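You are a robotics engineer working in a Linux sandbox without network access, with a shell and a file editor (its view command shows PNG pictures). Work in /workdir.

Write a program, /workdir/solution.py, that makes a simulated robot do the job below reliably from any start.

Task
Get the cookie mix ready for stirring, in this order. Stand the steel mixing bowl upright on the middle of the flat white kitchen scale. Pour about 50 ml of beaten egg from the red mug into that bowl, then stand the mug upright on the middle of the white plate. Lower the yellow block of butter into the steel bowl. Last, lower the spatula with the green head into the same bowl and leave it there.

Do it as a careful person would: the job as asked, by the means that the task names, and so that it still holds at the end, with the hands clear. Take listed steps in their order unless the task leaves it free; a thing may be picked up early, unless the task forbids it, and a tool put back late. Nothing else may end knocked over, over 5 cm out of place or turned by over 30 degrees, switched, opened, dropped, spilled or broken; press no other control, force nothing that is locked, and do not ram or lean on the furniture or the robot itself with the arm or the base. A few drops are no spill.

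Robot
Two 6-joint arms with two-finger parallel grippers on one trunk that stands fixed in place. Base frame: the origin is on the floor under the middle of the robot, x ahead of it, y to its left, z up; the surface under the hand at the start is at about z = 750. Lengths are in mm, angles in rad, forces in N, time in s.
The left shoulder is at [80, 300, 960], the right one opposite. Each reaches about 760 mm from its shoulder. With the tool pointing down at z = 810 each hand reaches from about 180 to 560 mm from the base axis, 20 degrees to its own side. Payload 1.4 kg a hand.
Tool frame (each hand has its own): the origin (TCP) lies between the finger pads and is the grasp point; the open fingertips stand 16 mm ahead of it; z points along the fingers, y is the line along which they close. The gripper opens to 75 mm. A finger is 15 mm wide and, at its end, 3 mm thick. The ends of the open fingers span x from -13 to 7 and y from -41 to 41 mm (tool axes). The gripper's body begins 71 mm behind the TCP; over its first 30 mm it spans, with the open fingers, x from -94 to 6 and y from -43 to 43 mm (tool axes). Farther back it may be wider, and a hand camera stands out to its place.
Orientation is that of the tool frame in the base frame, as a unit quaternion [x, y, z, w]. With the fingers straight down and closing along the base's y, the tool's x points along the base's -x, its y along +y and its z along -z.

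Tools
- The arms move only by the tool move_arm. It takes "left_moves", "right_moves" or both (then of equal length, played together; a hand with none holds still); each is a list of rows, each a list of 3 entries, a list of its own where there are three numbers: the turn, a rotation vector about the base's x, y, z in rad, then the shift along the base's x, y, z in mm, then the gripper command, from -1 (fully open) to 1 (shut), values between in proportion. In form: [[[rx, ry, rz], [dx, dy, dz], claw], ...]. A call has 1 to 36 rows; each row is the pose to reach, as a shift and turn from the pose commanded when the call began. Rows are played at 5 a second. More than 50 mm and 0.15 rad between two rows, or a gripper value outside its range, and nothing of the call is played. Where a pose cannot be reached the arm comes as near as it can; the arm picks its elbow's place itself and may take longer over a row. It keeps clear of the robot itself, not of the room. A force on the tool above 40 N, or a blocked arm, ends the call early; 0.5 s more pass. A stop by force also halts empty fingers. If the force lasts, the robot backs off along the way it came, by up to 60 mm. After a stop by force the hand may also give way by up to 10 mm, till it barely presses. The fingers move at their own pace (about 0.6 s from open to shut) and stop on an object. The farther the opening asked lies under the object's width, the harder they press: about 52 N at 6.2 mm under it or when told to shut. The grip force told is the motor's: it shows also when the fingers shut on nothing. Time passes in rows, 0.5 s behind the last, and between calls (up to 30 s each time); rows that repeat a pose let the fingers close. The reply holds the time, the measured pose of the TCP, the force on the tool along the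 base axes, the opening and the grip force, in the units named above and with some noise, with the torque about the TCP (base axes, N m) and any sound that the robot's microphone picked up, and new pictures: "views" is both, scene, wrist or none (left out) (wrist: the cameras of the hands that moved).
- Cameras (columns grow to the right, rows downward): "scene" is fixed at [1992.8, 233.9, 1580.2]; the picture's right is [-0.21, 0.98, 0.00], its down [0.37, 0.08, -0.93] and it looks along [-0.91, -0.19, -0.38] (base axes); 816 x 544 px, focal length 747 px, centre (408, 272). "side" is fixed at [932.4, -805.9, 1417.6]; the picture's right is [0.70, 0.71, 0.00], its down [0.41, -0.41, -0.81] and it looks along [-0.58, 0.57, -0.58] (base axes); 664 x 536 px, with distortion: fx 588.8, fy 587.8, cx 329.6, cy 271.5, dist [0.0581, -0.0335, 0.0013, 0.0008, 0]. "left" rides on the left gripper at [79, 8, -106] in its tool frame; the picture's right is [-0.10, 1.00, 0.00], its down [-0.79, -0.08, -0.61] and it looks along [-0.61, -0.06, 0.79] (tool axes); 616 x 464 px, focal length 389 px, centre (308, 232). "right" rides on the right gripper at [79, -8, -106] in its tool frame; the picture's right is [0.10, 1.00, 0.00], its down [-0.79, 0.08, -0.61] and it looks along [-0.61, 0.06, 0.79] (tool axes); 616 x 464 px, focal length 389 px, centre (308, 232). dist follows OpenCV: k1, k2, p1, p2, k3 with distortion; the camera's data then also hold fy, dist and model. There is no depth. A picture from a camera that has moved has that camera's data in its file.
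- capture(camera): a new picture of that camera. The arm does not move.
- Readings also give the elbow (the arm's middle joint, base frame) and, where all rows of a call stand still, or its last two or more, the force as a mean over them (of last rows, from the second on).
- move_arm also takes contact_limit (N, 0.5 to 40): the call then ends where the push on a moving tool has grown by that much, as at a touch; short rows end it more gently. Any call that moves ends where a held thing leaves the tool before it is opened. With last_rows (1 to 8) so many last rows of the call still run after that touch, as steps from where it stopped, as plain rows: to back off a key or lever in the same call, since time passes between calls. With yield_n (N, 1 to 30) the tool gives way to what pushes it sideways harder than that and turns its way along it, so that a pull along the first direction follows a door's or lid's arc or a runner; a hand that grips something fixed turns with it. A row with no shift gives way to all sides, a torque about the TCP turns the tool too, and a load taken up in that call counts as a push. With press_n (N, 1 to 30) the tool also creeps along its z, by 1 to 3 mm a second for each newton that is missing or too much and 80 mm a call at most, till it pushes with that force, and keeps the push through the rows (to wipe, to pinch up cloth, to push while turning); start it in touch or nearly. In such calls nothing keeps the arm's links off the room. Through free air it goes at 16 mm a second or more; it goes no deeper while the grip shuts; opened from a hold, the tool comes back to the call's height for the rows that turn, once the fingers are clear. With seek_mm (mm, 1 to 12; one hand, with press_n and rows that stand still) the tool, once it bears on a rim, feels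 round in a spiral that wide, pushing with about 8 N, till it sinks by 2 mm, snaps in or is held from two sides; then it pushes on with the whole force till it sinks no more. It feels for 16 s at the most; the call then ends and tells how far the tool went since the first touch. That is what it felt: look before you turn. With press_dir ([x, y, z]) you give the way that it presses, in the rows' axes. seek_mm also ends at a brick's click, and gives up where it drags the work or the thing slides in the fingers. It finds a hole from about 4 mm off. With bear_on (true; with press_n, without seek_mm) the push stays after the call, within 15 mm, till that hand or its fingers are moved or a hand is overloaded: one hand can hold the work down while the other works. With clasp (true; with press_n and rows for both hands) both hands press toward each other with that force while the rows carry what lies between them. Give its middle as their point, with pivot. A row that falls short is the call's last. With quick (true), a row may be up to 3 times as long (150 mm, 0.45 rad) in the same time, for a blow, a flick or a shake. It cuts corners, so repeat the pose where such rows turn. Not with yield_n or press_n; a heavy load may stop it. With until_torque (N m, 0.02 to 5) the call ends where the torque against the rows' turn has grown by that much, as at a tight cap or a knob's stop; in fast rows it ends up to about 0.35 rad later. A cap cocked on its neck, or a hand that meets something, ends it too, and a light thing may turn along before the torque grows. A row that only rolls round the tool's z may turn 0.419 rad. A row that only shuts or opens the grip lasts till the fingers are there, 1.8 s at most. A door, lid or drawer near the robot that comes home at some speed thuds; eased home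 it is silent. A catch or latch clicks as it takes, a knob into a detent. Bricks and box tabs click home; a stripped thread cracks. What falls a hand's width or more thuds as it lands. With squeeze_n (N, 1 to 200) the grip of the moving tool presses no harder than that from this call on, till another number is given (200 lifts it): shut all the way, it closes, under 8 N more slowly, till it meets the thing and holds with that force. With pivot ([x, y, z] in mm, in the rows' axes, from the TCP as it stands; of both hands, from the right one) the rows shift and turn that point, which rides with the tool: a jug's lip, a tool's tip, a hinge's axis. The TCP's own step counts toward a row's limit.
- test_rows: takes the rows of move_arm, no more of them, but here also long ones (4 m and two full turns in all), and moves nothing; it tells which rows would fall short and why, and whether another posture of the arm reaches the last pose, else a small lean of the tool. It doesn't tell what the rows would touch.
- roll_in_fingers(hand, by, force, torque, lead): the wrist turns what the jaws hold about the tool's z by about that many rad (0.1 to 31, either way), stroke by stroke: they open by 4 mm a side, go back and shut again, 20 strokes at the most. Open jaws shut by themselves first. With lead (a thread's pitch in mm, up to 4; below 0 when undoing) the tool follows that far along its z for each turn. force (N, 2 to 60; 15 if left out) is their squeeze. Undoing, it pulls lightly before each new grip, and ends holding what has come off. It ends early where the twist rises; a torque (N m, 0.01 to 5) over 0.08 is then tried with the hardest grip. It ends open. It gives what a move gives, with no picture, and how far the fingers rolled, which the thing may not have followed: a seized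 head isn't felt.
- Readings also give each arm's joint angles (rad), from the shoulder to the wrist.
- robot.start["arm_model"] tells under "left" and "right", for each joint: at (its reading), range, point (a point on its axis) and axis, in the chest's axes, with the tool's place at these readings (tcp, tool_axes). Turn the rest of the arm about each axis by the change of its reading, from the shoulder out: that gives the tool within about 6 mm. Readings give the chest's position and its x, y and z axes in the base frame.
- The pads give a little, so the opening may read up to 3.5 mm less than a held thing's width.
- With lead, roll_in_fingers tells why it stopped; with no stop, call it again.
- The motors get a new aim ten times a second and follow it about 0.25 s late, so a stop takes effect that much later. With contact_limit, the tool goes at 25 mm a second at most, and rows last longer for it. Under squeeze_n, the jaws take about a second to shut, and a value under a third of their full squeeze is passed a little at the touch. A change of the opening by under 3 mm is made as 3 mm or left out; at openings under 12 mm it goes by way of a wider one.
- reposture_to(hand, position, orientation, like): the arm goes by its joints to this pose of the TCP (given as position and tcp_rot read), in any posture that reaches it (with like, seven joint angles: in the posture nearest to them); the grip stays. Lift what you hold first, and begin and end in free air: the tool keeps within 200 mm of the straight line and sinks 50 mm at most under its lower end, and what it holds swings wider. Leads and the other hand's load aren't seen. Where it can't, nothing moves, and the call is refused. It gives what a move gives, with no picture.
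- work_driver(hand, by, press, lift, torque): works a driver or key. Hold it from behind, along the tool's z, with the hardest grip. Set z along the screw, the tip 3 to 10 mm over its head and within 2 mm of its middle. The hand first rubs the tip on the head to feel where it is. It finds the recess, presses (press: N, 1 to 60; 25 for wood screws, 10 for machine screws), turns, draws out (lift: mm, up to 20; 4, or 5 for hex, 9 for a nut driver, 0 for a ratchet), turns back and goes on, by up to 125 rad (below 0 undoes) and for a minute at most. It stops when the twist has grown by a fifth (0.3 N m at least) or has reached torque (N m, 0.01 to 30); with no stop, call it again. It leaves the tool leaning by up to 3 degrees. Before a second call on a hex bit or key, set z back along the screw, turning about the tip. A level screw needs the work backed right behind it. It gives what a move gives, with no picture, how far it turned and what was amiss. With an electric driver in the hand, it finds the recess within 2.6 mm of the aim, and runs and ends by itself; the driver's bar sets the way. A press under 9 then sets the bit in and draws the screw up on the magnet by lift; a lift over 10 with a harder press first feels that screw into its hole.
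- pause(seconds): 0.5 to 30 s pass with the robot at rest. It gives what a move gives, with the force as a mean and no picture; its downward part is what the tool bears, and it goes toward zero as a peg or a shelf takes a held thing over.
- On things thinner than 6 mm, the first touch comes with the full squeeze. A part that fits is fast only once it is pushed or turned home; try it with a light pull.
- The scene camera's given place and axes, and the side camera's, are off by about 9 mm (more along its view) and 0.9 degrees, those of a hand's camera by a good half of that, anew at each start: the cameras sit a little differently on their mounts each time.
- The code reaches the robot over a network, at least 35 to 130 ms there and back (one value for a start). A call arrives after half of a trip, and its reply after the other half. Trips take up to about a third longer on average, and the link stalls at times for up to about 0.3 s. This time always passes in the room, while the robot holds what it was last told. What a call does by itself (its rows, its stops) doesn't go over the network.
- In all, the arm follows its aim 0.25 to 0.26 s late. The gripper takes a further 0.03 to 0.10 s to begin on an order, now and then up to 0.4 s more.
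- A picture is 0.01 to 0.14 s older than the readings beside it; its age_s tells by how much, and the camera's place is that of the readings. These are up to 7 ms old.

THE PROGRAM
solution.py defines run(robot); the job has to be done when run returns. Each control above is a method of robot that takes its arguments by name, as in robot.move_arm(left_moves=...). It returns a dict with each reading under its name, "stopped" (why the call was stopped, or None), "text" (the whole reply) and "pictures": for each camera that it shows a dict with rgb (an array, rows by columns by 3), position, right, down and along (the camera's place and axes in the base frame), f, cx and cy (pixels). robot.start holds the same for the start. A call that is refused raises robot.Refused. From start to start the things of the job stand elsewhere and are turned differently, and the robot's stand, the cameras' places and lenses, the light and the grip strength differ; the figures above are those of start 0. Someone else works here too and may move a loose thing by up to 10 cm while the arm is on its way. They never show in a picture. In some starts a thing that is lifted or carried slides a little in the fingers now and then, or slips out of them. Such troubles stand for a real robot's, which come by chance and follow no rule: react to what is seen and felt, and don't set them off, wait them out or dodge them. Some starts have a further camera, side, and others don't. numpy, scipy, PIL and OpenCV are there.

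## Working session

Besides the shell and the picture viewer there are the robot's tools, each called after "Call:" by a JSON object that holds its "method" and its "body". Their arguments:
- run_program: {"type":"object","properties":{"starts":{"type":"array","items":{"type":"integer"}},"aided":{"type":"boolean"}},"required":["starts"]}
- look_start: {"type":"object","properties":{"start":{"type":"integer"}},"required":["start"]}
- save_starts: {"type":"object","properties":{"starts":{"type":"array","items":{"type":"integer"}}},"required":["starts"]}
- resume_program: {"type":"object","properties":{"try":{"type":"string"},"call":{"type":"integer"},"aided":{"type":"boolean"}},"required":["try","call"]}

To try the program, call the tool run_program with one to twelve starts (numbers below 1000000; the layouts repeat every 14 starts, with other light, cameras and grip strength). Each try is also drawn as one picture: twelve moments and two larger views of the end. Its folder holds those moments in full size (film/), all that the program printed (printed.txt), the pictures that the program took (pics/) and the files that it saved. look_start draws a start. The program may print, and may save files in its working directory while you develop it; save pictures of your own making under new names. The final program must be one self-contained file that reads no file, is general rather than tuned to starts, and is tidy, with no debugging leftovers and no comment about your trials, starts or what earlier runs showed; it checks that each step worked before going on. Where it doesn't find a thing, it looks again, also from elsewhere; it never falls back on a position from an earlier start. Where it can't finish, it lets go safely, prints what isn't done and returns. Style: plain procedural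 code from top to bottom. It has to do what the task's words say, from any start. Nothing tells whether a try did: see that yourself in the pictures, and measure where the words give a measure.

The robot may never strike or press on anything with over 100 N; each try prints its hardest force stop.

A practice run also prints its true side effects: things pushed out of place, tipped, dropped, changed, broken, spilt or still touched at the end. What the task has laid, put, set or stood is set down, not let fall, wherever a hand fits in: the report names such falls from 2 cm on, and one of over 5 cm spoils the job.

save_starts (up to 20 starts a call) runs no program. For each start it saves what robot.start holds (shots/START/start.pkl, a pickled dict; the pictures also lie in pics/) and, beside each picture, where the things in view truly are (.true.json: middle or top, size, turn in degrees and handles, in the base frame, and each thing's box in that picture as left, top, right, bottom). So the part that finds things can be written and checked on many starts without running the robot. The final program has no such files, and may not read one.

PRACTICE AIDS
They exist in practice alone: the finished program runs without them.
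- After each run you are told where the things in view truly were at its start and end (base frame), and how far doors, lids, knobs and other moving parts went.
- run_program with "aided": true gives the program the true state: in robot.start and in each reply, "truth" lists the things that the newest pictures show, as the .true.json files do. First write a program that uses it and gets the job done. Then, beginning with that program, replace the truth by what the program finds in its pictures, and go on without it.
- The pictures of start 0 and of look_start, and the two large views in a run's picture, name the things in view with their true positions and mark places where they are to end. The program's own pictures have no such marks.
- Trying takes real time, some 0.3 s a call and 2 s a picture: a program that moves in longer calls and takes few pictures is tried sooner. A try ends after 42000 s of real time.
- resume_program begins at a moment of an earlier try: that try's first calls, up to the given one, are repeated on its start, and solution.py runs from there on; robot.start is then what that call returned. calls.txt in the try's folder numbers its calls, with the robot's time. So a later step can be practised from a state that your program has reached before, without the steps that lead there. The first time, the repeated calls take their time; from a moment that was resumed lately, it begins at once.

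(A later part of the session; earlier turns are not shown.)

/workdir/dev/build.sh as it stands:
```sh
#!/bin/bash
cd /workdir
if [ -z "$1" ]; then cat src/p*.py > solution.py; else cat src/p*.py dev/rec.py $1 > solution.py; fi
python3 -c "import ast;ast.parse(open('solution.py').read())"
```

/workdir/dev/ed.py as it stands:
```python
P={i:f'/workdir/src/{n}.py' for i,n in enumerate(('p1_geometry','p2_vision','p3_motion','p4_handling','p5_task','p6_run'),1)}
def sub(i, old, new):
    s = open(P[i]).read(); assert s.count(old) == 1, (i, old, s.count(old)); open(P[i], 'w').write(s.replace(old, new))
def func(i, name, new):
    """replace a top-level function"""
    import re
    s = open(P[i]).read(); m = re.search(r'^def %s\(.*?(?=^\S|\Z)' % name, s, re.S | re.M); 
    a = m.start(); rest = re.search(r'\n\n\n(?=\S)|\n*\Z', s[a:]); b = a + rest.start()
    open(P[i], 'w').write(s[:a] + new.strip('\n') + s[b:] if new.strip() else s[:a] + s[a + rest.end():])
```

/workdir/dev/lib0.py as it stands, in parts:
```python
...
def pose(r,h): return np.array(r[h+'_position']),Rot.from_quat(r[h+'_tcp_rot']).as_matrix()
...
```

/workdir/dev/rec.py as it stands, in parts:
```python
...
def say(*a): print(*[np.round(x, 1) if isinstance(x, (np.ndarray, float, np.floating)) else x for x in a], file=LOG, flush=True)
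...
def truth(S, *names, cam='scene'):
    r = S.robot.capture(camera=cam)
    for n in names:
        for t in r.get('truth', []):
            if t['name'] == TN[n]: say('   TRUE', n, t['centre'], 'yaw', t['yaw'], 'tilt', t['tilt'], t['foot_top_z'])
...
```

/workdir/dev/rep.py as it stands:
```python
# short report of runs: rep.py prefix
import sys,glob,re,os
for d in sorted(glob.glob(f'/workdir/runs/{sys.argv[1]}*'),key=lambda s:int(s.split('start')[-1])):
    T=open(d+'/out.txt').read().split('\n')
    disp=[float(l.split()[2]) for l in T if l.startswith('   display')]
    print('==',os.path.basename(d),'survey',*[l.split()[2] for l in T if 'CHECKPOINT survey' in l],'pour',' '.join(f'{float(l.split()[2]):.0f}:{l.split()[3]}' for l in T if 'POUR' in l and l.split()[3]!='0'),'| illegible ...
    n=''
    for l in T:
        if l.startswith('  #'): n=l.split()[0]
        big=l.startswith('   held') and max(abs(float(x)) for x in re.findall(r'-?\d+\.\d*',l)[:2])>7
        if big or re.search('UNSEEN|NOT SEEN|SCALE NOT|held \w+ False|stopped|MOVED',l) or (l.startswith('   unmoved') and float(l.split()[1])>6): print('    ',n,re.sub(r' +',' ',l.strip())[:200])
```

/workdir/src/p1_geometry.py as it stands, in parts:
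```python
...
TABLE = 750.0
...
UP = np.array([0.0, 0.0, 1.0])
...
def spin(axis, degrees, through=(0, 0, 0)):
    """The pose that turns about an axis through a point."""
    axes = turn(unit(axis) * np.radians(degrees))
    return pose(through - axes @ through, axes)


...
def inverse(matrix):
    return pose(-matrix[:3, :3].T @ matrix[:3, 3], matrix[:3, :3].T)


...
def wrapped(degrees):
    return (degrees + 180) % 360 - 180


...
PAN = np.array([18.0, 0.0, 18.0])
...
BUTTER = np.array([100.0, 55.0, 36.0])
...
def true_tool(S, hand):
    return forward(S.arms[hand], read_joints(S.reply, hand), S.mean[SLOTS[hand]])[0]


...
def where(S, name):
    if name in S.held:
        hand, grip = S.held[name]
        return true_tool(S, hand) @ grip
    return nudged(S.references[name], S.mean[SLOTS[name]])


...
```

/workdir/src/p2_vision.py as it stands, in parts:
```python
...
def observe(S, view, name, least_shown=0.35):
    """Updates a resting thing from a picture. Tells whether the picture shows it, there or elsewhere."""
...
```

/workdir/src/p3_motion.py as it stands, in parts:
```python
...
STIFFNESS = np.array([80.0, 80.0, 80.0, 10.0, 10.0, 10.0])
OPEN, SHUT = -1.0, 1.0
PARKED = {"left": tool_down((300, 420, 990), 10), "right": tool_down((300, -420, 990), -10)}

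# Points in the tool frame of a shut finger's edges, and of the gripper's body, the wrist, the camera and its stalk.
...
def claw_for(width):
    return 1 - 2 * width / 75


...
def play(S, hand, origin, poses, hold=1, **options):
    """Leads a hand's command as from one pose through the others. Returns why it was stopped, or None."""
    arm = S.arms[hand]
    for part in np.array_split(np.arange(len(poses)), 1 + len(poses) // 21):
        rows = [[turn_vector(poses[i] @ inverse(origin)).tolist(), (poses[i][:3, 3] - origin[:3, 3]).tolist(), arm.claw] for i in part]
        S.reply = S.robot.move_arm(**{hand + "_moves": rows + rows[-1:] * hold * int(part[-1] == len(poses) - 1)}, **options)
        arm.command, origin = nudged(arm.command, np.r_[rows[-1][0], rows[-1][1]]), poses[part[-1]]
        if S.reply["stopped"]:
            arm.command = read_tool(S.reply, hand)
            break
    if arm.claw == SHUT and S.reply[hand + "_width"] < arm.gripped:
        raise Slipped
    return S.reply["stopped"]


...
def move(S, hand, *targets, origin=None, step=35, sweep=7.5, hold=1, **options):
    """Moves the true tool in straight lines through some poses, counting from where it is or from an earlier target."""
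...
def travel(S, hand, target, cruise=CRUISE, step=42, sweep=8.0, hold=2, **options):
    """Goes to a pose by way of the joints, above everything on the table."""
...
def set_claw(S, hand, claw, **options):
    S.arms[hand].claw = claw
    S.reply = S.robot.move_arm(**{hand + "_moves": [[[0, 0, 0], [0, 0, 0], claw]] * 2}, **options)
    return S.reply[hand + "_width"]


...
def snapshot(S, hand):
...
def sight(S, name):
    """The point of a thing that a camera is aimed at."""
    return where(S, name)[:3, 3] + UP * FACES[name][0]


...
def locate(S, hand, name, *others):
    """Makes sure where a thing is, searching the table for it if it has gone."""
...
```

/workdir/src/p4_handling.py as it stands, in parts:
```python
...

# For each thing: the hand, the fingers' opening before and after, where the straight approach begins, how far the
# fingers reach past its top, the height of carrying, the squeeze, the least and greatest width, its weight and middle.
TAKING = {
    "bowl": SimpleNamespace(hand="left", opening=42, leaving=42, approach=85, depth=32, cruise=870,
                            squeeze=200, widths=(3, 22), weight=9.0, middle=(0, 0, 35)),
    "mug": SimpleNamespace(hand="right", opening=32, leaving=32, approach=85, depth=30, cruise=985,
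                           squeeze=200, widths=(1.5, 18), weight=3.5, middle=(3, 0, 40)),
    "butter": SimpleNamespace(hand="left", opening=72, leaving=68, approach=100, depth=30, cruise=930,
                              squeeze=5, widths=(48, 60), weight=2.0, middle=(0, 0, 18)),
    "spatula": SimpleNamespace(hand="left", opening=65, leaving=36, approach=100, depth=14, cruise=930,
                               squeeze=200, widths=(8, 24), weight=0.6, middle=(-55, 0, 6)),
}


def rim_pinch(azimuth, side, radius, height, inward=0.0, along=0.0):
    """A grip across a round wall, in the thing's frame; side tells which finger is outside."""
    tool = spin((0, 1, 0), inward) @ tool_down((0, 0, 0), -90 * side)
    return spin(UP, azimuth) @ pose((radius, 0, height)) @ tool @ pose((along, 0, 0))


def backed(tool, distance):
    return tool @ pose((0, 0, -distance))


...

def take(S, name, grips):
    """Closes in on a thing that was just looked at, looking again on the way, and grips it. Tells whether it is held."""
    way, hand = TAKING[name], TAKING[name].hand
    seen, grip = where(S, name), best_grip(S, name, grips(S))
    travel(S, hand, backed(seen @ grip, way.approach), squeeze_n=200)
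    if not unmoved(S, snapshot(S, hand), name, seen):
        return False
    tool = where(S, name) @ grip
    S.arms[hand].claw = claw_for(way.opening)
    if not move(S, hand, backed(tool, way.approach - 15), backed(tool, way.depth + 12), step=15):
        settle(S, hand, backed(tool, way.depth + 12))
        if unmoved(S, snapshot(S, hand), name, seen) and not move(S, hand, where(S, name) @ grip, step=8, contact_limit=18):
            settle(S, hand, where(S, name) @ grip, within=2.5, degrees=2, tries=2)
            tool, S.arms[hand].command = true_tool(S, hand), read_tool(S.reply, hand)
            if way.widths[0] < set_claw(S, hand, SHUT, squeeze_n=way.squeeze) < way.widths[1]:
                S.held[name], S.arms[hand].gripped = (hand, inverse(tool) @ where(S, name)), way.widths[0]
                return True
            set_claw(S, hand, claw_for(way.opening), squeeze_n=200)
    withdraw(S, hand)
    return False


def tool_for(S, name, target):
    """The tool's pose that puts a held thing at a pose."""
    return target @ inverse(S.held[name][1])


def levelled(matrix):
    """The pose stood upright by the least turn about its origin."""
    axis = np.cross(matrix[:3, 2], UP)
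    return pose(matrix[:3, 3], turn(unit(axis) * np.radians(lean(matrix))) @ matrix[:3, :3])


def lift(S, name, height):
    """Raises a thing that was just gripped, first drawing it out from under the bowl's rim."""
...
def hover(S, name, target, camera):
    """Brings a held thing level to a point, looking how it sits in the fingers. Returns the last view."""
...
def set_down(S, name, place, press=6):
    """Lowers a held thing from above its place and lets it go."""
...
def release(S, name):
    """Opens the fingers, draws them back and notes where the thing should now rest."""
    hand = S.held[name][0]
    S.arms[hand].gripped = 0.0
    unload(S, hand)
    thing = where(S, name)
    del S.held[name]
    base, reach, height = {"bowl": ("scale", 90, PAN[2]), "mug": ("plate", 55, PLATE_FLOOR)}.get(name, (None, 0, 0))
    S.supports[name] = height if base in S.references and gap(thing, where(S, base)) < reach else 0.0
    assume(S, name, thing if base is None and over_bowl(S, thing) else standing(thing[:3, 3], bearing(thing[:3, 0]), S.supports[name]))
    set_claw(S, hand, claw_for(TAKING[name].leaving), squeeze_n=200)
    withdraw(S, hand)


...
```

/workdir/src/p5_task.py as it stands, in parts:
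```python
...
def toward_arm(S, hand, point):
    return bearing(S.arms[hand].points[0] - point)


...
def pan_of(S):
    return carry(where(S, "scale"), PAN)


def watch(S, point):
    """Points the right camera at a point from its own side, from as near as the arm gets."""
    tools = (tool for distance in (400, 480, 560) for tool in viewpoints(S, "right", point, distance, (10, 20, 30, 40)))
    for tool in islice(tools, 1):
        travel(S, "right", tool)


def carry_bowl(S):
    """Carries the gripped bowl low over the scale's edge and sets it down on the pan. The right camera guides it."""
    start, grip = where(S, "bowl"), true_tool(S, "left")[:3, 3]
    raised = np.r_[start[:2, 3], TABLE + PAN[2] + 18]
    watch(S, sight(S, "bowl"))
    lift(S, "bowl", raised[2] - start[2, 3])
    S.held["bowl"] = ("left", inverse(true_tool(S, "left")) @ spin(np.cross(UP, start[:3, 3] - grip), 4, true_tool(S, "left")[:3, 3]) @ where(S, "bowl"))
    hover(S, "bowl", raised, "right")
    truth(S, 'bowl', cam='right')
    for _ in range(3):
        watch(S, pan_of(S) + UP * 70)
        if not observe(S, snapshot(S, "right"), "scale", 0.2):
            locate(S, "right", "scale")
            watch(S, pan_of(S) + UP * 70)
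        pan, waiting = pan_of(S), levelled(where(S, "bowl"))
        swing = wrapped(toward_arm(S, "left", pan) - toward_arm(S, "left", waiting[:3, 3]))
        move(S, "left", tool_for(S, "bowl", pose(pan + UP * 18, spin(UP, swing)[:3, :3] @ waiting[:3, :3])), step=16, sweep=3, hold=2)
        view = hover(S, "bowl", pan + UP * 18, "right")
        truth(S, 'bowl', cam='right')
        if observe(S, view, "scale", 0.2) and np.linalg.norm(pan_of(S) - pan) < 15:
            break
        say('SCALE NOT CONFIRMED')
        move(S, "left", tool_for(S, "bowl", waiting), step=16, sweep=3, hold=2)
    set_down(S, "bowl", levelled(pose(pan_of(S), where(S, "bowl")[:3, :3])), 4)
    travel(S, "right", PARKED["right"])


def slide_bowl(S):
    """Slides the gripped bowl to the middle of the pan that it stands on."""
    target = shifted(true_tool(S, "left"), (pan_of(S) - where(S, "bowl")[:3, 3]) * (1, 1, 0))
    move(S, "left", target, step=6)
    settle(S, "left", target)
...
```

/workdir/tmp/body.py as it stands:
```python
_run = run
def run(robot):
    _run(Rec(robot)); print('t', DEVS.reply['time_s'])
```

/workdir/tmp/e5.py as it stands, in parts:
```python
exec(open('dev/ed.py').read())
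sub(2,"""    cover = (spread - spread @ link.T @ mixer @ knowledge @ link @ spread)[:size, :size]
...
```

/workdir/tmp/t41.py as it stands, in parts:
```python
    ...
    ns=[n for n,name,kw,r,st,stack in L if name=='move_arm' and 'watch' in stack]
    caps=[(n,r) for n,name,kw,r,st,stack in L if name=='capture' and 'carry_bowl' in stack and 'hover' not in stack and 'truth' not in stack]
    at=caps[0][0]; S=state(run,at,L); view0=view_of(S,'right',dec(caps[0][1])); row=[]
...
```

Call:
{"method": "resume_program", "body": {"try": "016_start1011", "call": 188}}

```text
start 1011: the program ran to its end; ended at 508 s after 169 calls; force stops 0; side effects: none; picture: runs/023_start1011/film.png
truly, at the start (base frame, mm): steel mixing bowl middle [570.0, 200.0, 801.0], turned -90.0 degrees; kitchen scale pan top [398.0, 50.0, 768.0], turned -90.0 degrees; mug middle [307.0, -137.0, 797.0], turned 151.0 degrees; side plate middle [348.0, -410.0, 761.0], turned 67.0 degrees; butter middle [326.0, 248.0, 768.0], turned -7.0 degrees; silicone spatula middle [337.0, 429.0, 756.0], turned -51.0 degrees; lid middle [570.0, 420.0, 853.0], turned -80.0 degrees; choc spread jar middle [570.0, 420.0, 805.0], turned -80.0 degrees; kitchen scale middle [380.0, 50.0, 759.0], turned -90.0 degrees; kitchen scale tare button middle [294.0, -5.0, 769.0], slid to -0.0 (shut 0.0, open 2.0); checked tea towel middle [679.0, -157.0, 752.0], its own corners [[620.0, -345.0, 751.0], [619.0, -344.0, 753.0], [874.0, -185.0, 753.0], [875.0, -186.0, 751.0]], 51% lying open; wooden spoon middle [680.0, -425.0, 758.0], turned 2.0 degrees; teaspoon middle [350.0, 700.0, 757.0], turned -90.0 degrees; salt drum lid middle [814.0, 305.0, 928.0], turned -65.0 degrees; salt drum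 middle [814.0, 305.0, 840.0], turned -65.0 degrees
truly, at the end (base frame, mm): steel mixing bowl middle [397.0, 47.0, 819.0], turned -110.0 degrees; mug middle [334.0, -402.0, 802.0], turned 153.0 degrees; side plate middle [348.0, -410.0, 761.0], turned 67.0 degrees; butter middle [326.0, 247.0, 768.0], turned -7.0 degrees; silicone spatula middle [337.0, 429.0, 756.0], turned -51.0 degrees; kitchen scale middle [380.0, 50.0, 759.0], turned -90.0 degrees; kitchen scale tare button middle [294.0, -5.0, 769.0], slid to -0.0 (shut 0.0, open 2.0); choc spread jar middle [570.0, 420.0, 805.0], turned -80.0 degrees; lid middle [570.0, 420.0, 853.0], turned -80.0 degrees; teaspoon middle [350.0, 700.0, 757.0], turned -90.0 degrees
truly, parts that move: kitchen scale tare button slides from 0 (shut) to 2 (open) mm: -0 at the start, -0 to -0 on the way, -0 at the end
72 54.2 4 54.2/2 53.6/2 53.1/3 53.6/2 53.4/3 54.5/1 53.9/2 54.2/1 54.5/1 53.9/2 53.9/1 53.4/3 53.9/2 53.4/3 53.9/3 53.4/3
72 53.6 4 53.6/2 53.4/4 52.5/5 53.1/3 52.5/6 53.9/2 53.4/3 53.6/2 53.4/4 52.5/5 53.1/4 53.6/3 53.1/3 53.6/2 53.9/2 53.4/3 52.5/5 53.1/3 53.6/2 53.4/4
72 53 4 53.1/2 52.8/5 53.1/4 53.1/3 51.3/9 51.9/7 52.5/6 52.2/6 53.6/3 53.1/3 52.5/5 52.2/7 53.6/2 53.1/3 53.6/2 53.1/4 51.3/10 51.9/7 53.4/3 53.1/3
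60 53 4 53.6/2 53.1/3 53.6/2 53.1/4 52.5/6 51.9/7 53.4/3 53.1/4 53.6/2 53.1/4 52.5/5 53.1/3 51.3/10 52.5/5
72 52.4 4 52.2/6 53.6/3 52.2/7 53.6/3 53.1/4 53.6/3 53.1/3 53.6/2 53.4/4 51.3/10 52.8/5 53.4/3 52.5/5 53.1/3
```

```bash
cd /workdir && grep -n "take/set_claw" runs/015_start25/out.txt | cut -c1-60; cat > tmp/body_g.py <<'EOF'
def run(robot):
    z=[0,0,0]
    def claw(c,n=2,**k):
        r=robot.move_arm(left_moves=[[z,z,c]]*n,**k); return f"{r['left_width']:.1f}/{r['left_grasp_force']:.0f}"
    for o,w,sq,n in [(72,53.5,7,12),(72,53,7,12),(72,52.5,7,8),(72,53.5,7,3)]:
        row=[]
        for k in range(n):
            claw(claw_for(o),squeeze_n=200)
            s=claw(claw_for(w),squeeze_n=sq)
            if k<2:
                c=claw_for(w)
                q=robot.move_arm(left_moves=[[z,[0,0,3*i],c] for i in range(1,10)]+[[z,[0,0,27],c]]*8)
                t=[t for t in robot.capture(camera='left')['truth'] if t['name']=='butter'][0]
                s+=f"(z {t['centre'][2]:.0f} tilt {t['tilt']} {q['left_width']}/{q['left_grasp_force']:.0f})"
                robot.move_arm(left_moves=[[z,[0,0,-3*i],c] for i in range(1,10)])
            row.append(s)
        print(o,w,sq,*row)
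    claw(claw_for(72),squeeze_n=200)
EOF
dev/build.sh tmp/body_g.py
```

```text
40:  #58 put/take/set_claw l 2 t 84.8 [313.5, 171.9, 781.0] 
58:  #77 put/take/set_claw l 2 t 118.3 [422.0, 177.0, 841.0]
90:  #115 put/take/set_claw r 2 t 171.4 [271.4, -197.9, 833.
182:  #236 put/take/set_claw l 2 t 310.2 [268.7, 191.6, 772.
202:  #256 put/take/set_claw l 2 t 342.6 [285.9, 364.0, 767.
```

Call:
{"method": "resume_program", "body": {"try": "015_start25", "call": 57, "aided": true}}

```text
start 25: the program ran to its end; ended at 244 s after 95 calls; force stops 0; side effects: butter broken; picture: runs/024_start25/film.png
truly, at the start (base frame, mm): steel mixing bowl middle [520.0, 150.0, 801.0], turned -90.0 degrees; kitchen scale pan top [348.0, 0.0, 768.0], turned -90.0 degrees; mug middle [314.0, -207.0, 797.0], turned -69.0 degrees; side plate middle [291.0, -425.0, 761.0], turned -73.0 degrees; butter middle [314.0, 177.0, 768.0], turned 150.0 degrees; silicone spatula middle [288.0, 361.0, 756.0], turned 156.0 degrees; lid middle [520.0, 370.0, 853.0], turned -80.0 degrees; choc spread jar middle [520.0, 370.0, 805.0], turned -80.0 degrees; checked tea towel middle [629.0, -207.0, 752.0], its own corners [[570.0, -395.0, 751.0], [569.0, -394.0, 753.0], [824.0, -235.0, 753.0], [825.0, -236.0, 751.0]], 51% lying open; kitchen scale tare button middle [244.0, -55.0, 769.0], slid to -0.0 (shut 0.0, open 2.0); kitchen scale middle [330.0, 0.0, 759.0], turned -90.0 degrees; wooden spoon middle [630.0, -475.0, 758.0], turned 2.0 degrees; teaspoon middle [300.0, 650.0, 757.0], turned -90.0 degrees; salt drum lid middle [764.0, 255.0, 928.0], turned -65.0 degrees; salt drum middle [764.0, 255.0, 840.0], turned -65.0 degrees; tablespoon middle [760.0,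 -406.0, 754.0], turned -174.0 degrees
truly, at the end (base frame, mm): steel mixing bowl middle [520.0, 150.0, 801.0], turned -90.0 degrees; kitchen scale pan top [348.0, 0.0, 768.0], turned -90.0 degrees; mug middle [314.0, -207.0, 797.0], turned -69.0 degrees; side plate middle [291.0, -425.0, 761.0], turned -73.0 degrees; butter middle [298.0, 179.0, 768.0], turned 147.0 degrees; silicone spatula middle [288.0, 361.0, 756.0], turned 156.0 degrees; kitchen scale middle [330.0, 0.0, 759.0], turned -90.0 degrees; kitchen scale tare button middle [244.0, -55.0, 769.0], slid to -0.0 (shut 0.0, open 2.0); choc spread jar middle [520.0, 370.0, 805.0], turned -80.0 degrees; lid middle [520.0, 370.0, 853.0], turned -80.0 degrees; wooden spoon middle [630.0, -475.0, 758.0], turned 2.0 degrees
truly, parts that move: kitchen scale tare button slides from 0 (shut) to 2 (open) mm: -0 at the start, -0 to -0 on the way, -0 at the end; dial turns from 0 (shut) to 355 (open) degrees: 0 at the start, 0 to 0 on the way, 0 at the end
72 53.5 7 54.0/7(z 773 tilt 9 53.3/2) 57.5/5(z 768 tilt 0 54.2/3) 53.5/1 52.9/2 51.9/5 53.3/1 53.5/1 53.6/1 53.8/1 53.1/2 53.3/2 53.6/1
72 53 7 53.1/2(z 768 tilt 0 52.6/0) 53.3/2(z 768 tilt 0 53.1/0) 53.2/0 53.2/1 53.2/0 53.2/0 53.3/0 53.3/0 53.3/0 53.3/0 53.3/0 54.3/0
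72 52.5 7 53.3/0(z 768 tilt 0 53.3/0) 53.3/0(z 768 tilt 0 53.3/0) 53.5/0 53.5/0 53.6/0 52.6/0 53.8/0 52.6/0
72 53.5 7 52.6/1(z 768 tilt 0 52.6/0) 52.8/0(z 768 tilt 0 52.8/0) 52.8/0
```

Call:
{"method": "resume_program", "body": {"try": "016_start1011", "call": 188, "aided": true}}

```text
start 1011: the program ran to its end; ended at 410 s after 95 calls; force stops 0; side effects: none; picture: runs/025_start1011/film.png
truly, at the start (base frame, mm): steel mixing bowl middle [570.0, 200.0, 801.0], turned -90.0 degrees; kitchen scale pan top [398.0, 50.0, 768.0], turned -90.0 degrees; mug middle [307.0, -137.0, 797.0], turned 151.0 degrees; side plate middle [348.0, -410.0, 761.0], turned 67.0 degrees; butter middle [326.0, 248.0, 768.0], turned -7.0 degrees; silicone spatula middle [337.0, 429.0, 756.0], turned -51.0 degrees; lid middle [570.0, 420.0, 853.0], turned -80.0 degrees; choc spread jar middle [570.0, 420.0, 805.0], turned -80.0 degrees; kitchen scale middle [380.0, 50.0, 759.0], turned -90.0 degrees; kitchen scale tare button middle [294.0, -5.0, 769.0], slid to -0.0 (shut 0.0, open 2.0); checked tea towel middle [679.0, -157.0, 752.0], its own corners [[620.0, -345.0, 751.0], [619.0, -344.0, 753.0], [874.0, -185.0, 753.0], [875.0, -186.0, 751.0]], 51% lying open; wooden spoon middle [680.0, -425.0, 758.0], turned 2.0 degrees; teaspoon middle [350.0, 700.0, 757.0], turned -90.0 degrees; salt drum lid middle [814.0, 305.0, 928.0], turned -65.0 degrees; salt drum middle [814.0, 305.0, 840.0], turned -65.0 degrees
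truly, at the end (base frame, mm): steel mixing bowl middle [397.0, 47.0, 819.0], turned -110.0 degrees; mug middle [334.0, -402.0, 802.0], turned 153.0 degrees; side plate middle [348.0, -410.0, 761.0], turned 67.0 degrees; butter middle [325.0, 249.0, 768.0], turned -7.0 degrees; silicone spatula middle [337.0, 429.0, 756.0], turned -51.0 degrees; kitchen scale middle [380.0, 50.0, 759.0], turned -90.0 degrees; kitchen scale tare button middle [294.0, -5.0, 769.0], slid to -0.0 (shut 0.0, open 2.0); choc spread jar middle [570.0, 420.0, 805.0], turned -80.0 degrees; lid middle [570.0, 420.0, 853.0], turned -80.0 degrees; teaspoon middle [350.0, 700.0, 757.0], turned -90.0 degrees
truly, parts that move: kitchen scale tare button slides from 0 (shut) to 2 (open) mm: -0 at the start, -0 to -0 on the way, -0 at the end
72 53.5 7 52.5/6(z 786 tilt 1 52.5/6) 53.1/4(z 787 tilt 1 53.1/4) 53.6/2 52.5/6 53.9/2 53.4/4 52.8/5 53.4/3 53.6/3 53.4/4 52.5/6 53.1/4
72 53 7 52.5/6(z 788 tilt 1 52.5/5) 53.1/3(z 768 tilt 0 53.1/3) 57.1/6 56.3/6 54.2/5 53.6/6 53.4/7 53.1/4 53.1/6 53.4/5 52.8/4 56.0/7
72 52.5 7 56.0/6(z 768 tilt 0 52.2/7) 53.1/6(z 768 tilt 0 52.8/4) 51.9/8 52.5/5 52.8/4 52.5/6 52.2/6 52.5/5
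72 53.5 7 53.1/4(z 786 tilt 4 53.1/3) 53.6/2(z 779 tilt 13 53.6/2) 53.1/3
```

```bash
cd /workdir && cat > tmp/e20.py <<'EOF'
exec(open('dev/ed.py').read())
sub(3,'''    if arm.claw == SHUT and S.reply[hand + "_width"] < arm.gripped:''','''    if arm.gripped and (S.reply[hand + "_width"] < arm.gripped or S.reply[hand + "_grasp_force"] < 1):''')
s=open(P[4]).read()
a=s.index('# For each thing: the hand'); b=s.index('def rim_pinch')
s=s[:a]+'''# For each thing: the hand, the fingers' opening before and after, where the straight approach begins, how far the
# fingers reach past its top, the height of carrying, the least and greatest width, its weight and its middle.
TAKING = {
    "bowl": SimpleNamespace(hand="left", opening=42, leaving=42, approach=85, depth=32, cruise=870,
                            widths=(3, 22), weight=9.0, middle=(0, 0, 35)),
    "mug": SimpleNamespace(hand="right", opening=32, leaving=32, approach=85, depth=30, cruise=985,
                           widths=(1.5, 18), weight=3.5, middle=(3, 0, 40)),
    "butter": SimpleNamespace(hand="left", opening=72, leaving=68, approach=100, depth=30, cruise=930,
                              widths=(45, 60), weight=2.0, middle=(0, 0, 18)),
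    "spatula": SimpleNamespace(hand="left", opening=65, leaving=36, approach=100, depth=14, cruise=930,
                               widths=(8, 24), weight=0.6, middle=(-55, 0, 6)),
}
SOFT_SQUEEZE, FULL_SQUEEZE = 6, 200


'''+s[b:]
open(P[4],'w').write(s)
sub(4,'''def take(S, name, grips):''','''def pinch_softly(S, hand, width):
    """Closes slowly and to hardly less than a soft thing's width, so as not to dent it, till the pads press enough to lift it."""
    for _ in range(6):
        opening = set_claw(S, hand, claw_for(width), SOFT_SQUEEZE)
        lacking = SOFT_SQUEEZE - S.reply[hand + "_grasp_force"]
        if lacking < 2:
            return opening
        width = min(width, opening - lacking / 3.5)
        set_claw(S, hand, claw_for(68))
    return 0.0


def take(S, name, grips):''')
sub(4,'''backed(seen @ grip, way.approach), squeeze_n=200)''','''backed(seen @ grip, way.approach))''')
sub(4,'''            if way.widths[0] < set_claw(S, hand, SHUT, squeeze_n=way.squeeze) < way.widths[1]:''','''            width = pinch_softly(S, hand, BUTTER[1] - 2.5) if name == "butter" else set_claw(S, hand, SHUT)
            if way.widths[0] < width < way.widths[1]:''')
sub(4,'''claw_for(way.opening), squeeze_n=200)''','''claw_for(way.opening))''')
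sub(4,'''claw_for(TAKING[name].leaving), squeeze_n=200)''','''claw_for(TAKING[name].leaving))''')
sub(4,'''SOFT_SQUEEZE, FULL_SQUEEZE = 6, 200
''','')
sub(3,'''OPEN, SHUT = -1.0, 1.0
''','''OPEN, SHUT = -1.0, 1.0
SOFT_SQUEEZE, FULL_SQUEEZE = 6, 200
''')
func(3,'set_claw','''def set_claw(S, hand, claw, squeeze=FULL_SQUEEZE):
    S.arms[hand].claw = claw
    S.reply = S.robot.move_arm(**{hand + "_moves": [[[0, 0, 0], [0, 0, 0], claw]] * 2}, squeeze_n=squeeze)
    return S.reply[hand + "_width"]''')
sub(5,'for distance in (400, 480, 560) for tool','for distance in (480, 560, 400) for tool')
sub(5,'''"""Points the right camera at a point from its own side, from as near as the arm gets."""''','''"""Points the right camera at a point from its own side."""''')
func(5,'carry_bowl','''def carry_bowl(S):
    """Carries the gripped bowl low over the scale's edge and sets it down on the pan. The right camera guides it."""
    watch(S, sight(S, "bowl"))
    held = S.held.pop("bowl")  # it still rests, so a picture of it ties the right camera to the left one
    say('   tie', observe(S, snapshot(S, "right"), "bowl"))
    S.held["bowl"] = held
    start, grip = where(S, "bowl"), true_tool(S, "left")[:3, 3]
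    raised = np.r_[start[:2, 3], TABLE + PAN[2] + 18]
    lift(S, "bowl", raised[2] - start[2, 3])
    tool = true_tool(S, "left")
    S.held["bowl"] = ("left", inverse(tool) @ spin(np.cross(UP, start[:3, 3] - grip), 4, tool[:3, 3]) @ where(S, "bowl"))
    hover(S, "bowl", raised, "right")
    truth(S, 'bowl', cam='right')
    waiting = levelled(where(S, "bowl"))
    for attempt in range(3):
        if attempt:
            say('SCALE NOT CONFIRMED')
            move(S, "left", tool_for(S, "bowl", waiting), step=16, sweep=3, hold=2)
        watch(S, pan_of(S) + UP * 20)
        if not observe(S, snapshot(S, "right"), "scale", 0.2):
            locate(S, "right", "scale")
            watch(S, pan_of(S) + UP * 20)
        pan = pan_of(S)
        swing = wrapped(toward_arm(S, "left", pan) - toward_arm(S, "left", waiting[:3, 3]))
        move(S, "left", tool_for(S, "bowl", pose(pan + UP * 18, spin(UP, swing)[:3, :3] @ waiting[:3, :3])), step=16, sweep=3, hold=2)
        view = hover(S, "bowl", pan + UP * 18, "right")
        truth(S, 'bowl', cam='right')
        if observe(S, view, "scale", 0.2) and np.linalg.norm(pan_of(S) - pan) < 15:
            break
    set_down(S, "bowl", levelled(pose(pan_of(S), where(S, "bowl")[:3, :3])), 4)
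    travel(S, "right", PARKED["right"])''')
EOF
python3 tmp/e20.py && sed -i "s#'take/set_claw' in l#('take/set_claw' in l or 'softly/set_claw' in l)#; s#held \\\\w+ False#held [a-z]+ False|tie False#" dev/rep.py && dev/build.sh tmp/body.py && grep -n "squeeze" src/*.py
```

```text
src/p3_motion.py:160:def set_claw(S, hand, claw, squeeze=FULL_SQUEEZE):
src/p3_motion.py:162:    S.reply = S.robot.move_arm(**{hand + "_moves": [[[0, 0, 0], [0, 0, 0], claw]] * 2}, squeeze_n=squeeze)
```

Call:
{"method": "run_program", "body": {"starts": [2003,2011,2013,2009,2012,2005], "aided": true}}

```text
start 2003: the program ran to its end; ended at 357 s after 250 calls; force stops 0; side effects: none; picture: runs/026_start2003/film.png
truly, at the start (base frame, mm): steel mixing bowl middle [620.0, 200.0, 801.0], turned -90.0 degrees; kitchen scale pan top [448.0, 50.0, 768.0], turned -90.0 degrees; mug middle [331.0, -185.0, 797.0], turned -160.0 degrees; side plate middle [383.0, -399.0, 761.0], turned -124.0 degrees; butter middle [313.0, 194.0, 768.0], turned 4.0 degrees; silicone spatula middle [404.0, 422.0, 756.0], turned 8.0 degrees; lid middle [620.0, 420.0, 853.0], turned -80.0 degrees; choc spread jar middle [620.0, 420.0, 805.0], turned -80.0 degrees; kitchen scale middle [430.0, 50.0, 759.0], turned -90.0 degrees; kitchen scale tare button middle [344.0, -5.0, 769.0], slid to -0.0 (shut 0.0, open 2.0); checked tea towel middle [729.0, -157.0, 752.0], its own corners [[670.0, -345.0, 751.0], [669.0, -344.0, 753.0], [924.0, -185.0, 753.0], [925.0, -186.0, 751.0]], 51% lying open; wooden spoon middle [730.0, -425.0, 758.0], turned 2.0 degrees; teaspoon middle [400.0, 700.0, 757.0], turned -90.0 degrees
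truly, at the end (base frame, mm): steel mixing bowl middle [439.0, 54.0, 819.0], turned -107.0 degrees; kitchen scale pan top [448.0, 50.0, 768.0], turned -90.0 degrees; mug middle [371.0, -390.0, 802.0], turned 151.0 degrees; side plate middle [383.0, -399.0, 761.0], turned -124.0 degrees; butter middle [410.0, 37.0, 819.0], turned -42.0 degrees; silicone spatula middle [408.0, 116.0, 854.0], turned -28.0 degrees; lid middle [620.0, 420.0, 853.0], turned -80.0 degrees; choc spread jar middle [620.0, 420.0, 805.0], turned -80.0 degrees; teaspoon middle [400.0, 700.0, 757.0], turned -90.0 degrees; kitchen scale middle [430.0, 50.0, 759.0], turned -90.0 degrees
truly, parts that move: kitchen scale tare button slides from 0 (shut) to 2 (open) mm: -0 at the start, -0 to -0 on the way, -0 at the end
poured 51 tare 933 tilt 74
All steps are done, with 49 g of egg in the bowl.
t 357.0

start 2011: the program ran to its end; ended at 185 s after 119 calls; force stops 0; side effects: none; picture: runs/026_start2011/film.png
truly, at the start (base frame, mm): steel mixing bowl middle [520.0, 200.0, 801.0], turned -90.0 degrees; kitchen scale pan top [348.0, 50.0, 768.0], turned -90.0 degrees; mug middle [299.0, -165.0, 797.0], turned -106.0 degrees; side plate middle [302.0, -405.0, 761.0], turned 118.0 degrees; butter middle [308.0, 226.0, 768.0], turned 13.0 degrees; silicone spatula middle [349.0, 452.0, 756.0], turned 52.0 degrees; lid middle [520.0, 420.0, 853.0], turned -80.0 degrees; choc spread jar middle [520.0, 420.0, 805.0], turned -80.0 degrees; kitchen scale middle [330.0, 50.0, 759.0], turned -90.0 degrees; checked tea towel middle [629.0, -157.0, 752.0], its own corners [[570.0, -345.0, 751.0], [569.0, -344.0, 753.0], [824.0, -185.0, 753.0], [825.0, -186.0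, 751.0]], 51% lying open; wooden spoon middle [630.0, -425.0, 758.0], turned 2.0 degrees; kitchen scale tare button middle [244.0, -5.0, 769.0], slid to -0.0 (shut 0.0, open 2.0); salt drum lid middle [764.0, 305.0, 928.0], turned -65.0 degrees; salt drum middle [764.0, 305.0, 840.0], turned -65.0 degrees; teaspoon middle [300.0, 700.0, 757.0], turned -90.0 degrees; tablespoon middle [760.0, -356.0, 754.0], turned -174.0 degrees
truly, at the end (base frame, mm): steel mixing bowl middle [610.0, -153.0, 802.0], turned -112.0 degrees; kitchen scale pan top [348.0, 50.0, 768.0], turned -90.0 degrees; mug middle [299.0, -165.0, 797.0], turned -106.0 degrees; side plate middle [302.0, -405.0, 761.0], turned 118.0 degrees; butter middle [308.0, 226.0, 768.0], turned 13.0 degrees; silicone spatula middle [349.0, 452.0, 756.0], turned 52.0 degrees; lid middle [520.0, 420.0, 853.0], turned -80.0 degrees; choc spread jar middle [520.0, 420.0, 805.0], turned -80.0 degrees; teaspoon middle [300.0, 700.0, 757.0], turned -90.0 degrees; wooden spoon middle [630.0, -425.0, 758.0], turned 2.0 degrees; kitchen scale middle [330.0, 50.0, 759.0], turned -90.0 degrees
truly, parts that move: kitchen scale tare button slides from 0 (shut) to 2 (open) mm: -0 at the start, -0 to -0 on the way, -0 at the end; dial turns from 0 (shut) to 355 (open) degrees: 0 at the start, 0 to 0 on the way, 0 at the end
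Stopped: the bowl was not found. Not done: standing the bowl on the scale; pouring the egg and standing the mug on the plate; lowering the butter into the bowl; lowering the spatula into the bowl.
t 185.0

start 2013: the program ran to its end; ended at 357 s after 255 calls; force stops 0; side effects: butter broken; picture: runs/026_start2013/film.png
truly, at the start (base frame, mm): steel mixing bowl middle [520.0, 150.0, 801.0], turned -90.0 degrees; kitchen scale pan top [348.0, 0.0, 768.0], turned -90.0 degrees; mug middle [314.0, -207.0, 797.0], turned -69.0 degrees; side plate middle [291.0, -425.0, 761.0], turned -73.0 degrees; butter middle [314.0, 177.0, 768.0], turned 150.0 degrees; silicone spatula middle [288.0, 361.0, 756.0], turned 156.0 degrees; lid middle [520.0, 370.0, 853.0], turned -80.0 degrees; choc spread jar middle [520.0, 370.0, 805.0], turned -80.0 degrees; checked tea towel middle [629.0, -207.0, 752.0], its own corners [[570.0, -395.0, 751.0], [569.0, -394.0, 753.0], [824.0, -235.0, 753.0], [825.0, -236.0, 751.0]], 51% lying open; kitchen scale tare button middle [244.0, -55.0, 769.0], slid to -0.0 (shut 0.0, open 2.0); kitchen scale middle [330.0, 0.0, 759.0], turned -90.0 degrees; wooden spoon middle [630.0, -475.0, 758.0], turned 2.0 degrees; teaspoon middle [300.0, 650.0, 757.0], turned -90.0 degrees; salt drum lid middle [764.0, 255.0, 928.0], turned -65.0 degrees; salt drum middle [764.0, 255.0, 840.0], turned -65.0 degrees; tablespoon middle [760.0, -406.0, 754.0], turned -174.0 degrees
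truly, at the end (base frame, mm): steel mixing bowl middle [346.0, -5.0, 819.0], turned -112.0 degrees; kitchen scale pan top [348.0, 0.0, 768.0], turned -90.0 degrees; mug middle [311.0, -429.0, 802.0], turned -19.0 degrees; side plate middle [291.0, -425.0, 761.0], turned -73.0 degrees; butter middle [382.0, 12.0, 818.0], turned 138.0 degrees; silicone spatula middle [358.0, -81.0, 857.0], turned 129.0 degrees; lid middle [520.0, 370.0, 853.0], turned -80.0 degrees; choc spread jar middle [520.0, 370.0, 805.0], turned -80.0 degrees; teaspoon middle [300.0, 650.0, 757.0], turned -90.0 degrees; wooden spoon middle [630.0, -475.0, 758.0], turned 2.0 degrees; kitchen scale tare button middle [244.0, -55.0, 769.0], slid to -0.0 (shut 0.0, open 2.0); dial middle [500.0, 745.0, 798.0], turned to 0.0 degrees (shut 0.0, open 355.0); kitchen timer middle [500.0, 745.0, 767.0], turned -75.0 degrees
truly, parts that move: kitchen scale tare button slides from 0 (shut) to 2 (open) mm: -0 at the start, -0 to -0 on the way, -0 at the end; dial turns from 0 (shut) to 355 (open) degrees: 0 at the start, 0 to 0 on the way, 0 at the end
poured 50 tare 933 tilt 73
All steps are done, with 49 g of egg in the bowl.
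t 357.2

start 2009: the program ran to its end; ended at 330 s after 258 calls; force stops 0; side effects: none; picture: runs/026_start2009/film.png
truly, at the start (base frame, mm): steel mixing bowl middle [620.0, 250.0, 801.0], turned -90.0 degrees; kitchen scale pan top [448.0, 100.0, 768.0], turned -90.0 degrees; mug middle [420.0, -77.0, 797.0], turned 25.0 degrees; side plate middle [383.0, -336.0, 761.0], turned 72.0 degrees; butter middle [415.0, 324.0, 768.0], turned 64.0 degrees; silicone spatula middle [451.0, 519.0, 756.0], turned 57.0 degrees; kitchen scale middle [430.0, 100.0, 759.0], turned -90.0 degrees; lid middle [620.0, 470.0, 853.0], turned -80.0 degrees; kitchen scale tare button middle [344.0, 45.0, 769.0], slid to -0.0 (shut 0.0, open 2.0); choc spread jar middle [620.0, 470.0, 805.0], turned -80.0 degrees; wooden spoon middle [730.0, -375.0, 758.0], turned 2.0 degrees; checked tea towel middle [729.0, -107.0, 752.0], its own corners [[670.0, -295.0, 751.0], [669.0, -294.0, 753.0], [924.0, -135.0, 753.0], [925.0, -136.0, 751.0]], 51% lying open; teaspoon middle [400.0, 750.0, 757.0], turned -90.0 degrees
truly, at the end (base frame, mm): steel mixing bowl middle [448.0, 96.0, 819.0], turned -104.0 degrees; kitchen scale pan top [448.0, 100.0, 768.0], turned -90.0 degrees; mug middle [403.0, -340.0, 802.0], turned -14.0 degrees; side plate middle [383.0, -336.0, 761.0], turned 72.0 degrees; butter middle [449.0, 127.0, 821.0], turned -19.0 degrees; silicone spatula middle [384.0, 78.0, 856.0], turned -19.0 degrees; lid middle [620.0, 470.0, 853.0], turned -80.0 degrees; choc spread jar middle [620.0, 470.0, 805.0], turned -80.0 degrees; teaspoon middle [400.0, 750.0, 757.0], turned -90.0 degrees; kitchen scale middle [430.0, 100.0, 759.0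], turned -90.0 degrees; kitchen scale tare button middle [344.0, 45.0, 769.0], slid to -0.0 (shut 0.0, open 2.0)
truly, parts that move: kitchen scale tare button slides from 0 (shut) to 2 (open) mm: -0 at the start, -0 to -0 on the way, -0 at the end; dial turns from 0 (shut) to 355 (open) degrees: 0 at the start, 0 to 0 on the way, 0 at the end
poured 52 tare 933 tilt 72
All steps are done, with 51 g of egg in the bowl.
t 330.0

start 2012: the program ran to its end; ended at 315 s after 237 calls; force stops 0; side effects: none; picture: runs/026_start2012/film.png
truly, at the start (base frame, mm): steel mixing bowl middle [570.0, 200.0, 801.0], turned -90.0 degrees; kitchen scale pan top [398.0, 50.0, 768.0], turned -90.0 degrees; mug middle [404.0, -110.0, 797.0], turned 23.0 degrees; side plate middle [391.0, -365.0, 761.0], turned 179.0 degrees; butter middle [374.0, 238.0, 768.0], turned 76.0 degrees; silicone spatula middle [309.0, 457.0, 756.0], turned 138.0 degrees; lid middle [570.0, 420.0, 853.0], turned -80.0 degrees; choc spread jar middle [570.0, 420.0, 805.0], turned -80.0 degrees; kitchen scale middle [380.0, 50.0, 759.0], turned -90.0 degrees; kitchen scale tare button middle [294.0, -5.0, 769.0], slid to -0.0 (shut 0.0, open 2.0); checked tea towel middle [679.0, -157.0, 752.0], its own corners [[620.0, -345.0, 751.0], [619.0, -344.0, 753.0], [874.0, -185.0, 753.0], [875.0, -186.0, 751.0]], 51% lying open; wooden spoon middle [680.0, -425.0, 758.0], turned 2.0 degrees; teaspoon middle [350.0, 700.0, 757.0], turned -90.0 degrees; salt drum lid middle [814.0, 305.0, 928.0], turned -65.0 degrees; salt drum middle [814.0, 305.0, 840.0], turned -65.0 degrees
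truly, at the end (base frame, mm): steel mixing bowl middle [394.0, 47.0, 819.0], turned -108.0 degrees; kitchen scale pan top [398.0, 50.0, 768.0], turned -90.0 degrees; mug middle [410.0, -371.0, 802.0], turned -13.0 degrees; side plate middle [391.0, -365.0, 761.0], turned 179.0 degrees; butter middle [375.0, 18.0, 819.0], turned 141.0 degrees; silicone spatula middle [459.0, 35.0, 855.0], turned 140.0 degrees; lid middle [570.0, 420.0, 853.0], turned -80.0 degrees; choc spread jar middle [570.0, 420.0, 805.0], turned -80.0 degrees; teaspoon middle [350.0, 700.0, 757.0], turned -90.0 degrees; kitchen scale middle [380.0, 50.0, 759.0], turned -90.0 degrees
truly, parts that move: kitchen scale tare button slides from 0 (shut) to 2 (open) mm: -0 at the start, -0 to -0 on the way, -0 at the end; dial turns from 0 (shut) to 355 (open) degrees: 0 at the start, 0 to 0 on the way, 0 at the end
poured 52 tare 933 tilt 74
All steps are done, with 52 g of egg in the bowl.
t 315.3

start 2005: the program ran to its end; ended at 292 s after 221 calls; force stops 0; side effects: none; picture: runs/026_start2005/film.png
truly, at the start (base frame, mm): steel mixing bowl middle [570.0, 200.0, 801.0], turned -90.0 degrees; kitchen scale pan top [398.0, 50.0, 768.0], turned -90.0 degrees; mug middle [307.0, -137.0, 797.0], turned 151.0 degrees; side plate middle [348.0, -410.0, 761.0], turned 67.0 degrees; butter middle [326.0, 248.0, 768.0], turned -7.0 degrees; silicone spatula middle [337.0, 429.0, 756.0], turned -51.0 degrees; lid middle [570.0, 420.0, 853.0], turned -80.0 degrees; choc spread jar middle [570.0, 420.0, 805.0], turned -80.0 degrees; kitchen scale middle [380.0, 50.0, 759.0], turned -90.0 degrees; kitchen scale tare button middle [294.0, -5.0, 769.0], slid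 to -0.0 (shut 0.0, open 2.0); checked tea towel middle [679.0, -157.0, 752.0], its own corners [[620.0, -345.0, 751.0], [619.0, -344.0, 753.0], [874.0, -185.0, 753.0], [875.0, -186.0, 751.0]], 51% lying open; wooden spoon middle [680.0, -425.0, 758.0], turned 2.0 degrees; teaspoon middle [350.0, 700.0, 757.0], turned -90.0 degrees; salt drum lid middle [814.0, 305.0, 928.0], turned -65.0 degrees; salt drum middle [814.0, 305.0, 840.0], turned -65.0 degrees
truly, at the end (base frame, mm): steel mixing bowl middle [395.0, 47.0, 819.0], turned -111.0 degrees; kitchen scale pan top [398.0, 50.0, 768.0], turned -90.0 degrees; mug middle [335.0, -400.0, 802.0], turned 149.0 degrees; side plate middle [348.0, -410.0, 761.0], turned 67.0 degrees; butter middle [366.0, 27.0, 820.0], turned -41.0 degrees; silicone spatula middle [389.0, 115.0, 854.0], turned -49.0 degrees; lid middle [570.0, 420.0, 853.0], turned -80.0 degrees; choc spread jar middle [570.0, 420.0, 805.0], turned -80.0 degrees; teaspoon middle [350.0, 700.0, 757.0], turned -90.0 degrees; kitchen scale middle [380.0, 50.0, 759.0], turned -90.0 degrees
truly, parts that move: kitchen scale tare button slides from 0 (shut) to 2 (open) mm: -0 at the start, -0 to -0 on the way, -0 at the end; dial turns from 0 (shut) to 355 (open) degrees: 0 at the start, 0 to 0 on the way, 0 at the end
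poured 51 tare 933 tilt 74
All steps are done, with 50 g of egg in the bowl.
t 291.9
```

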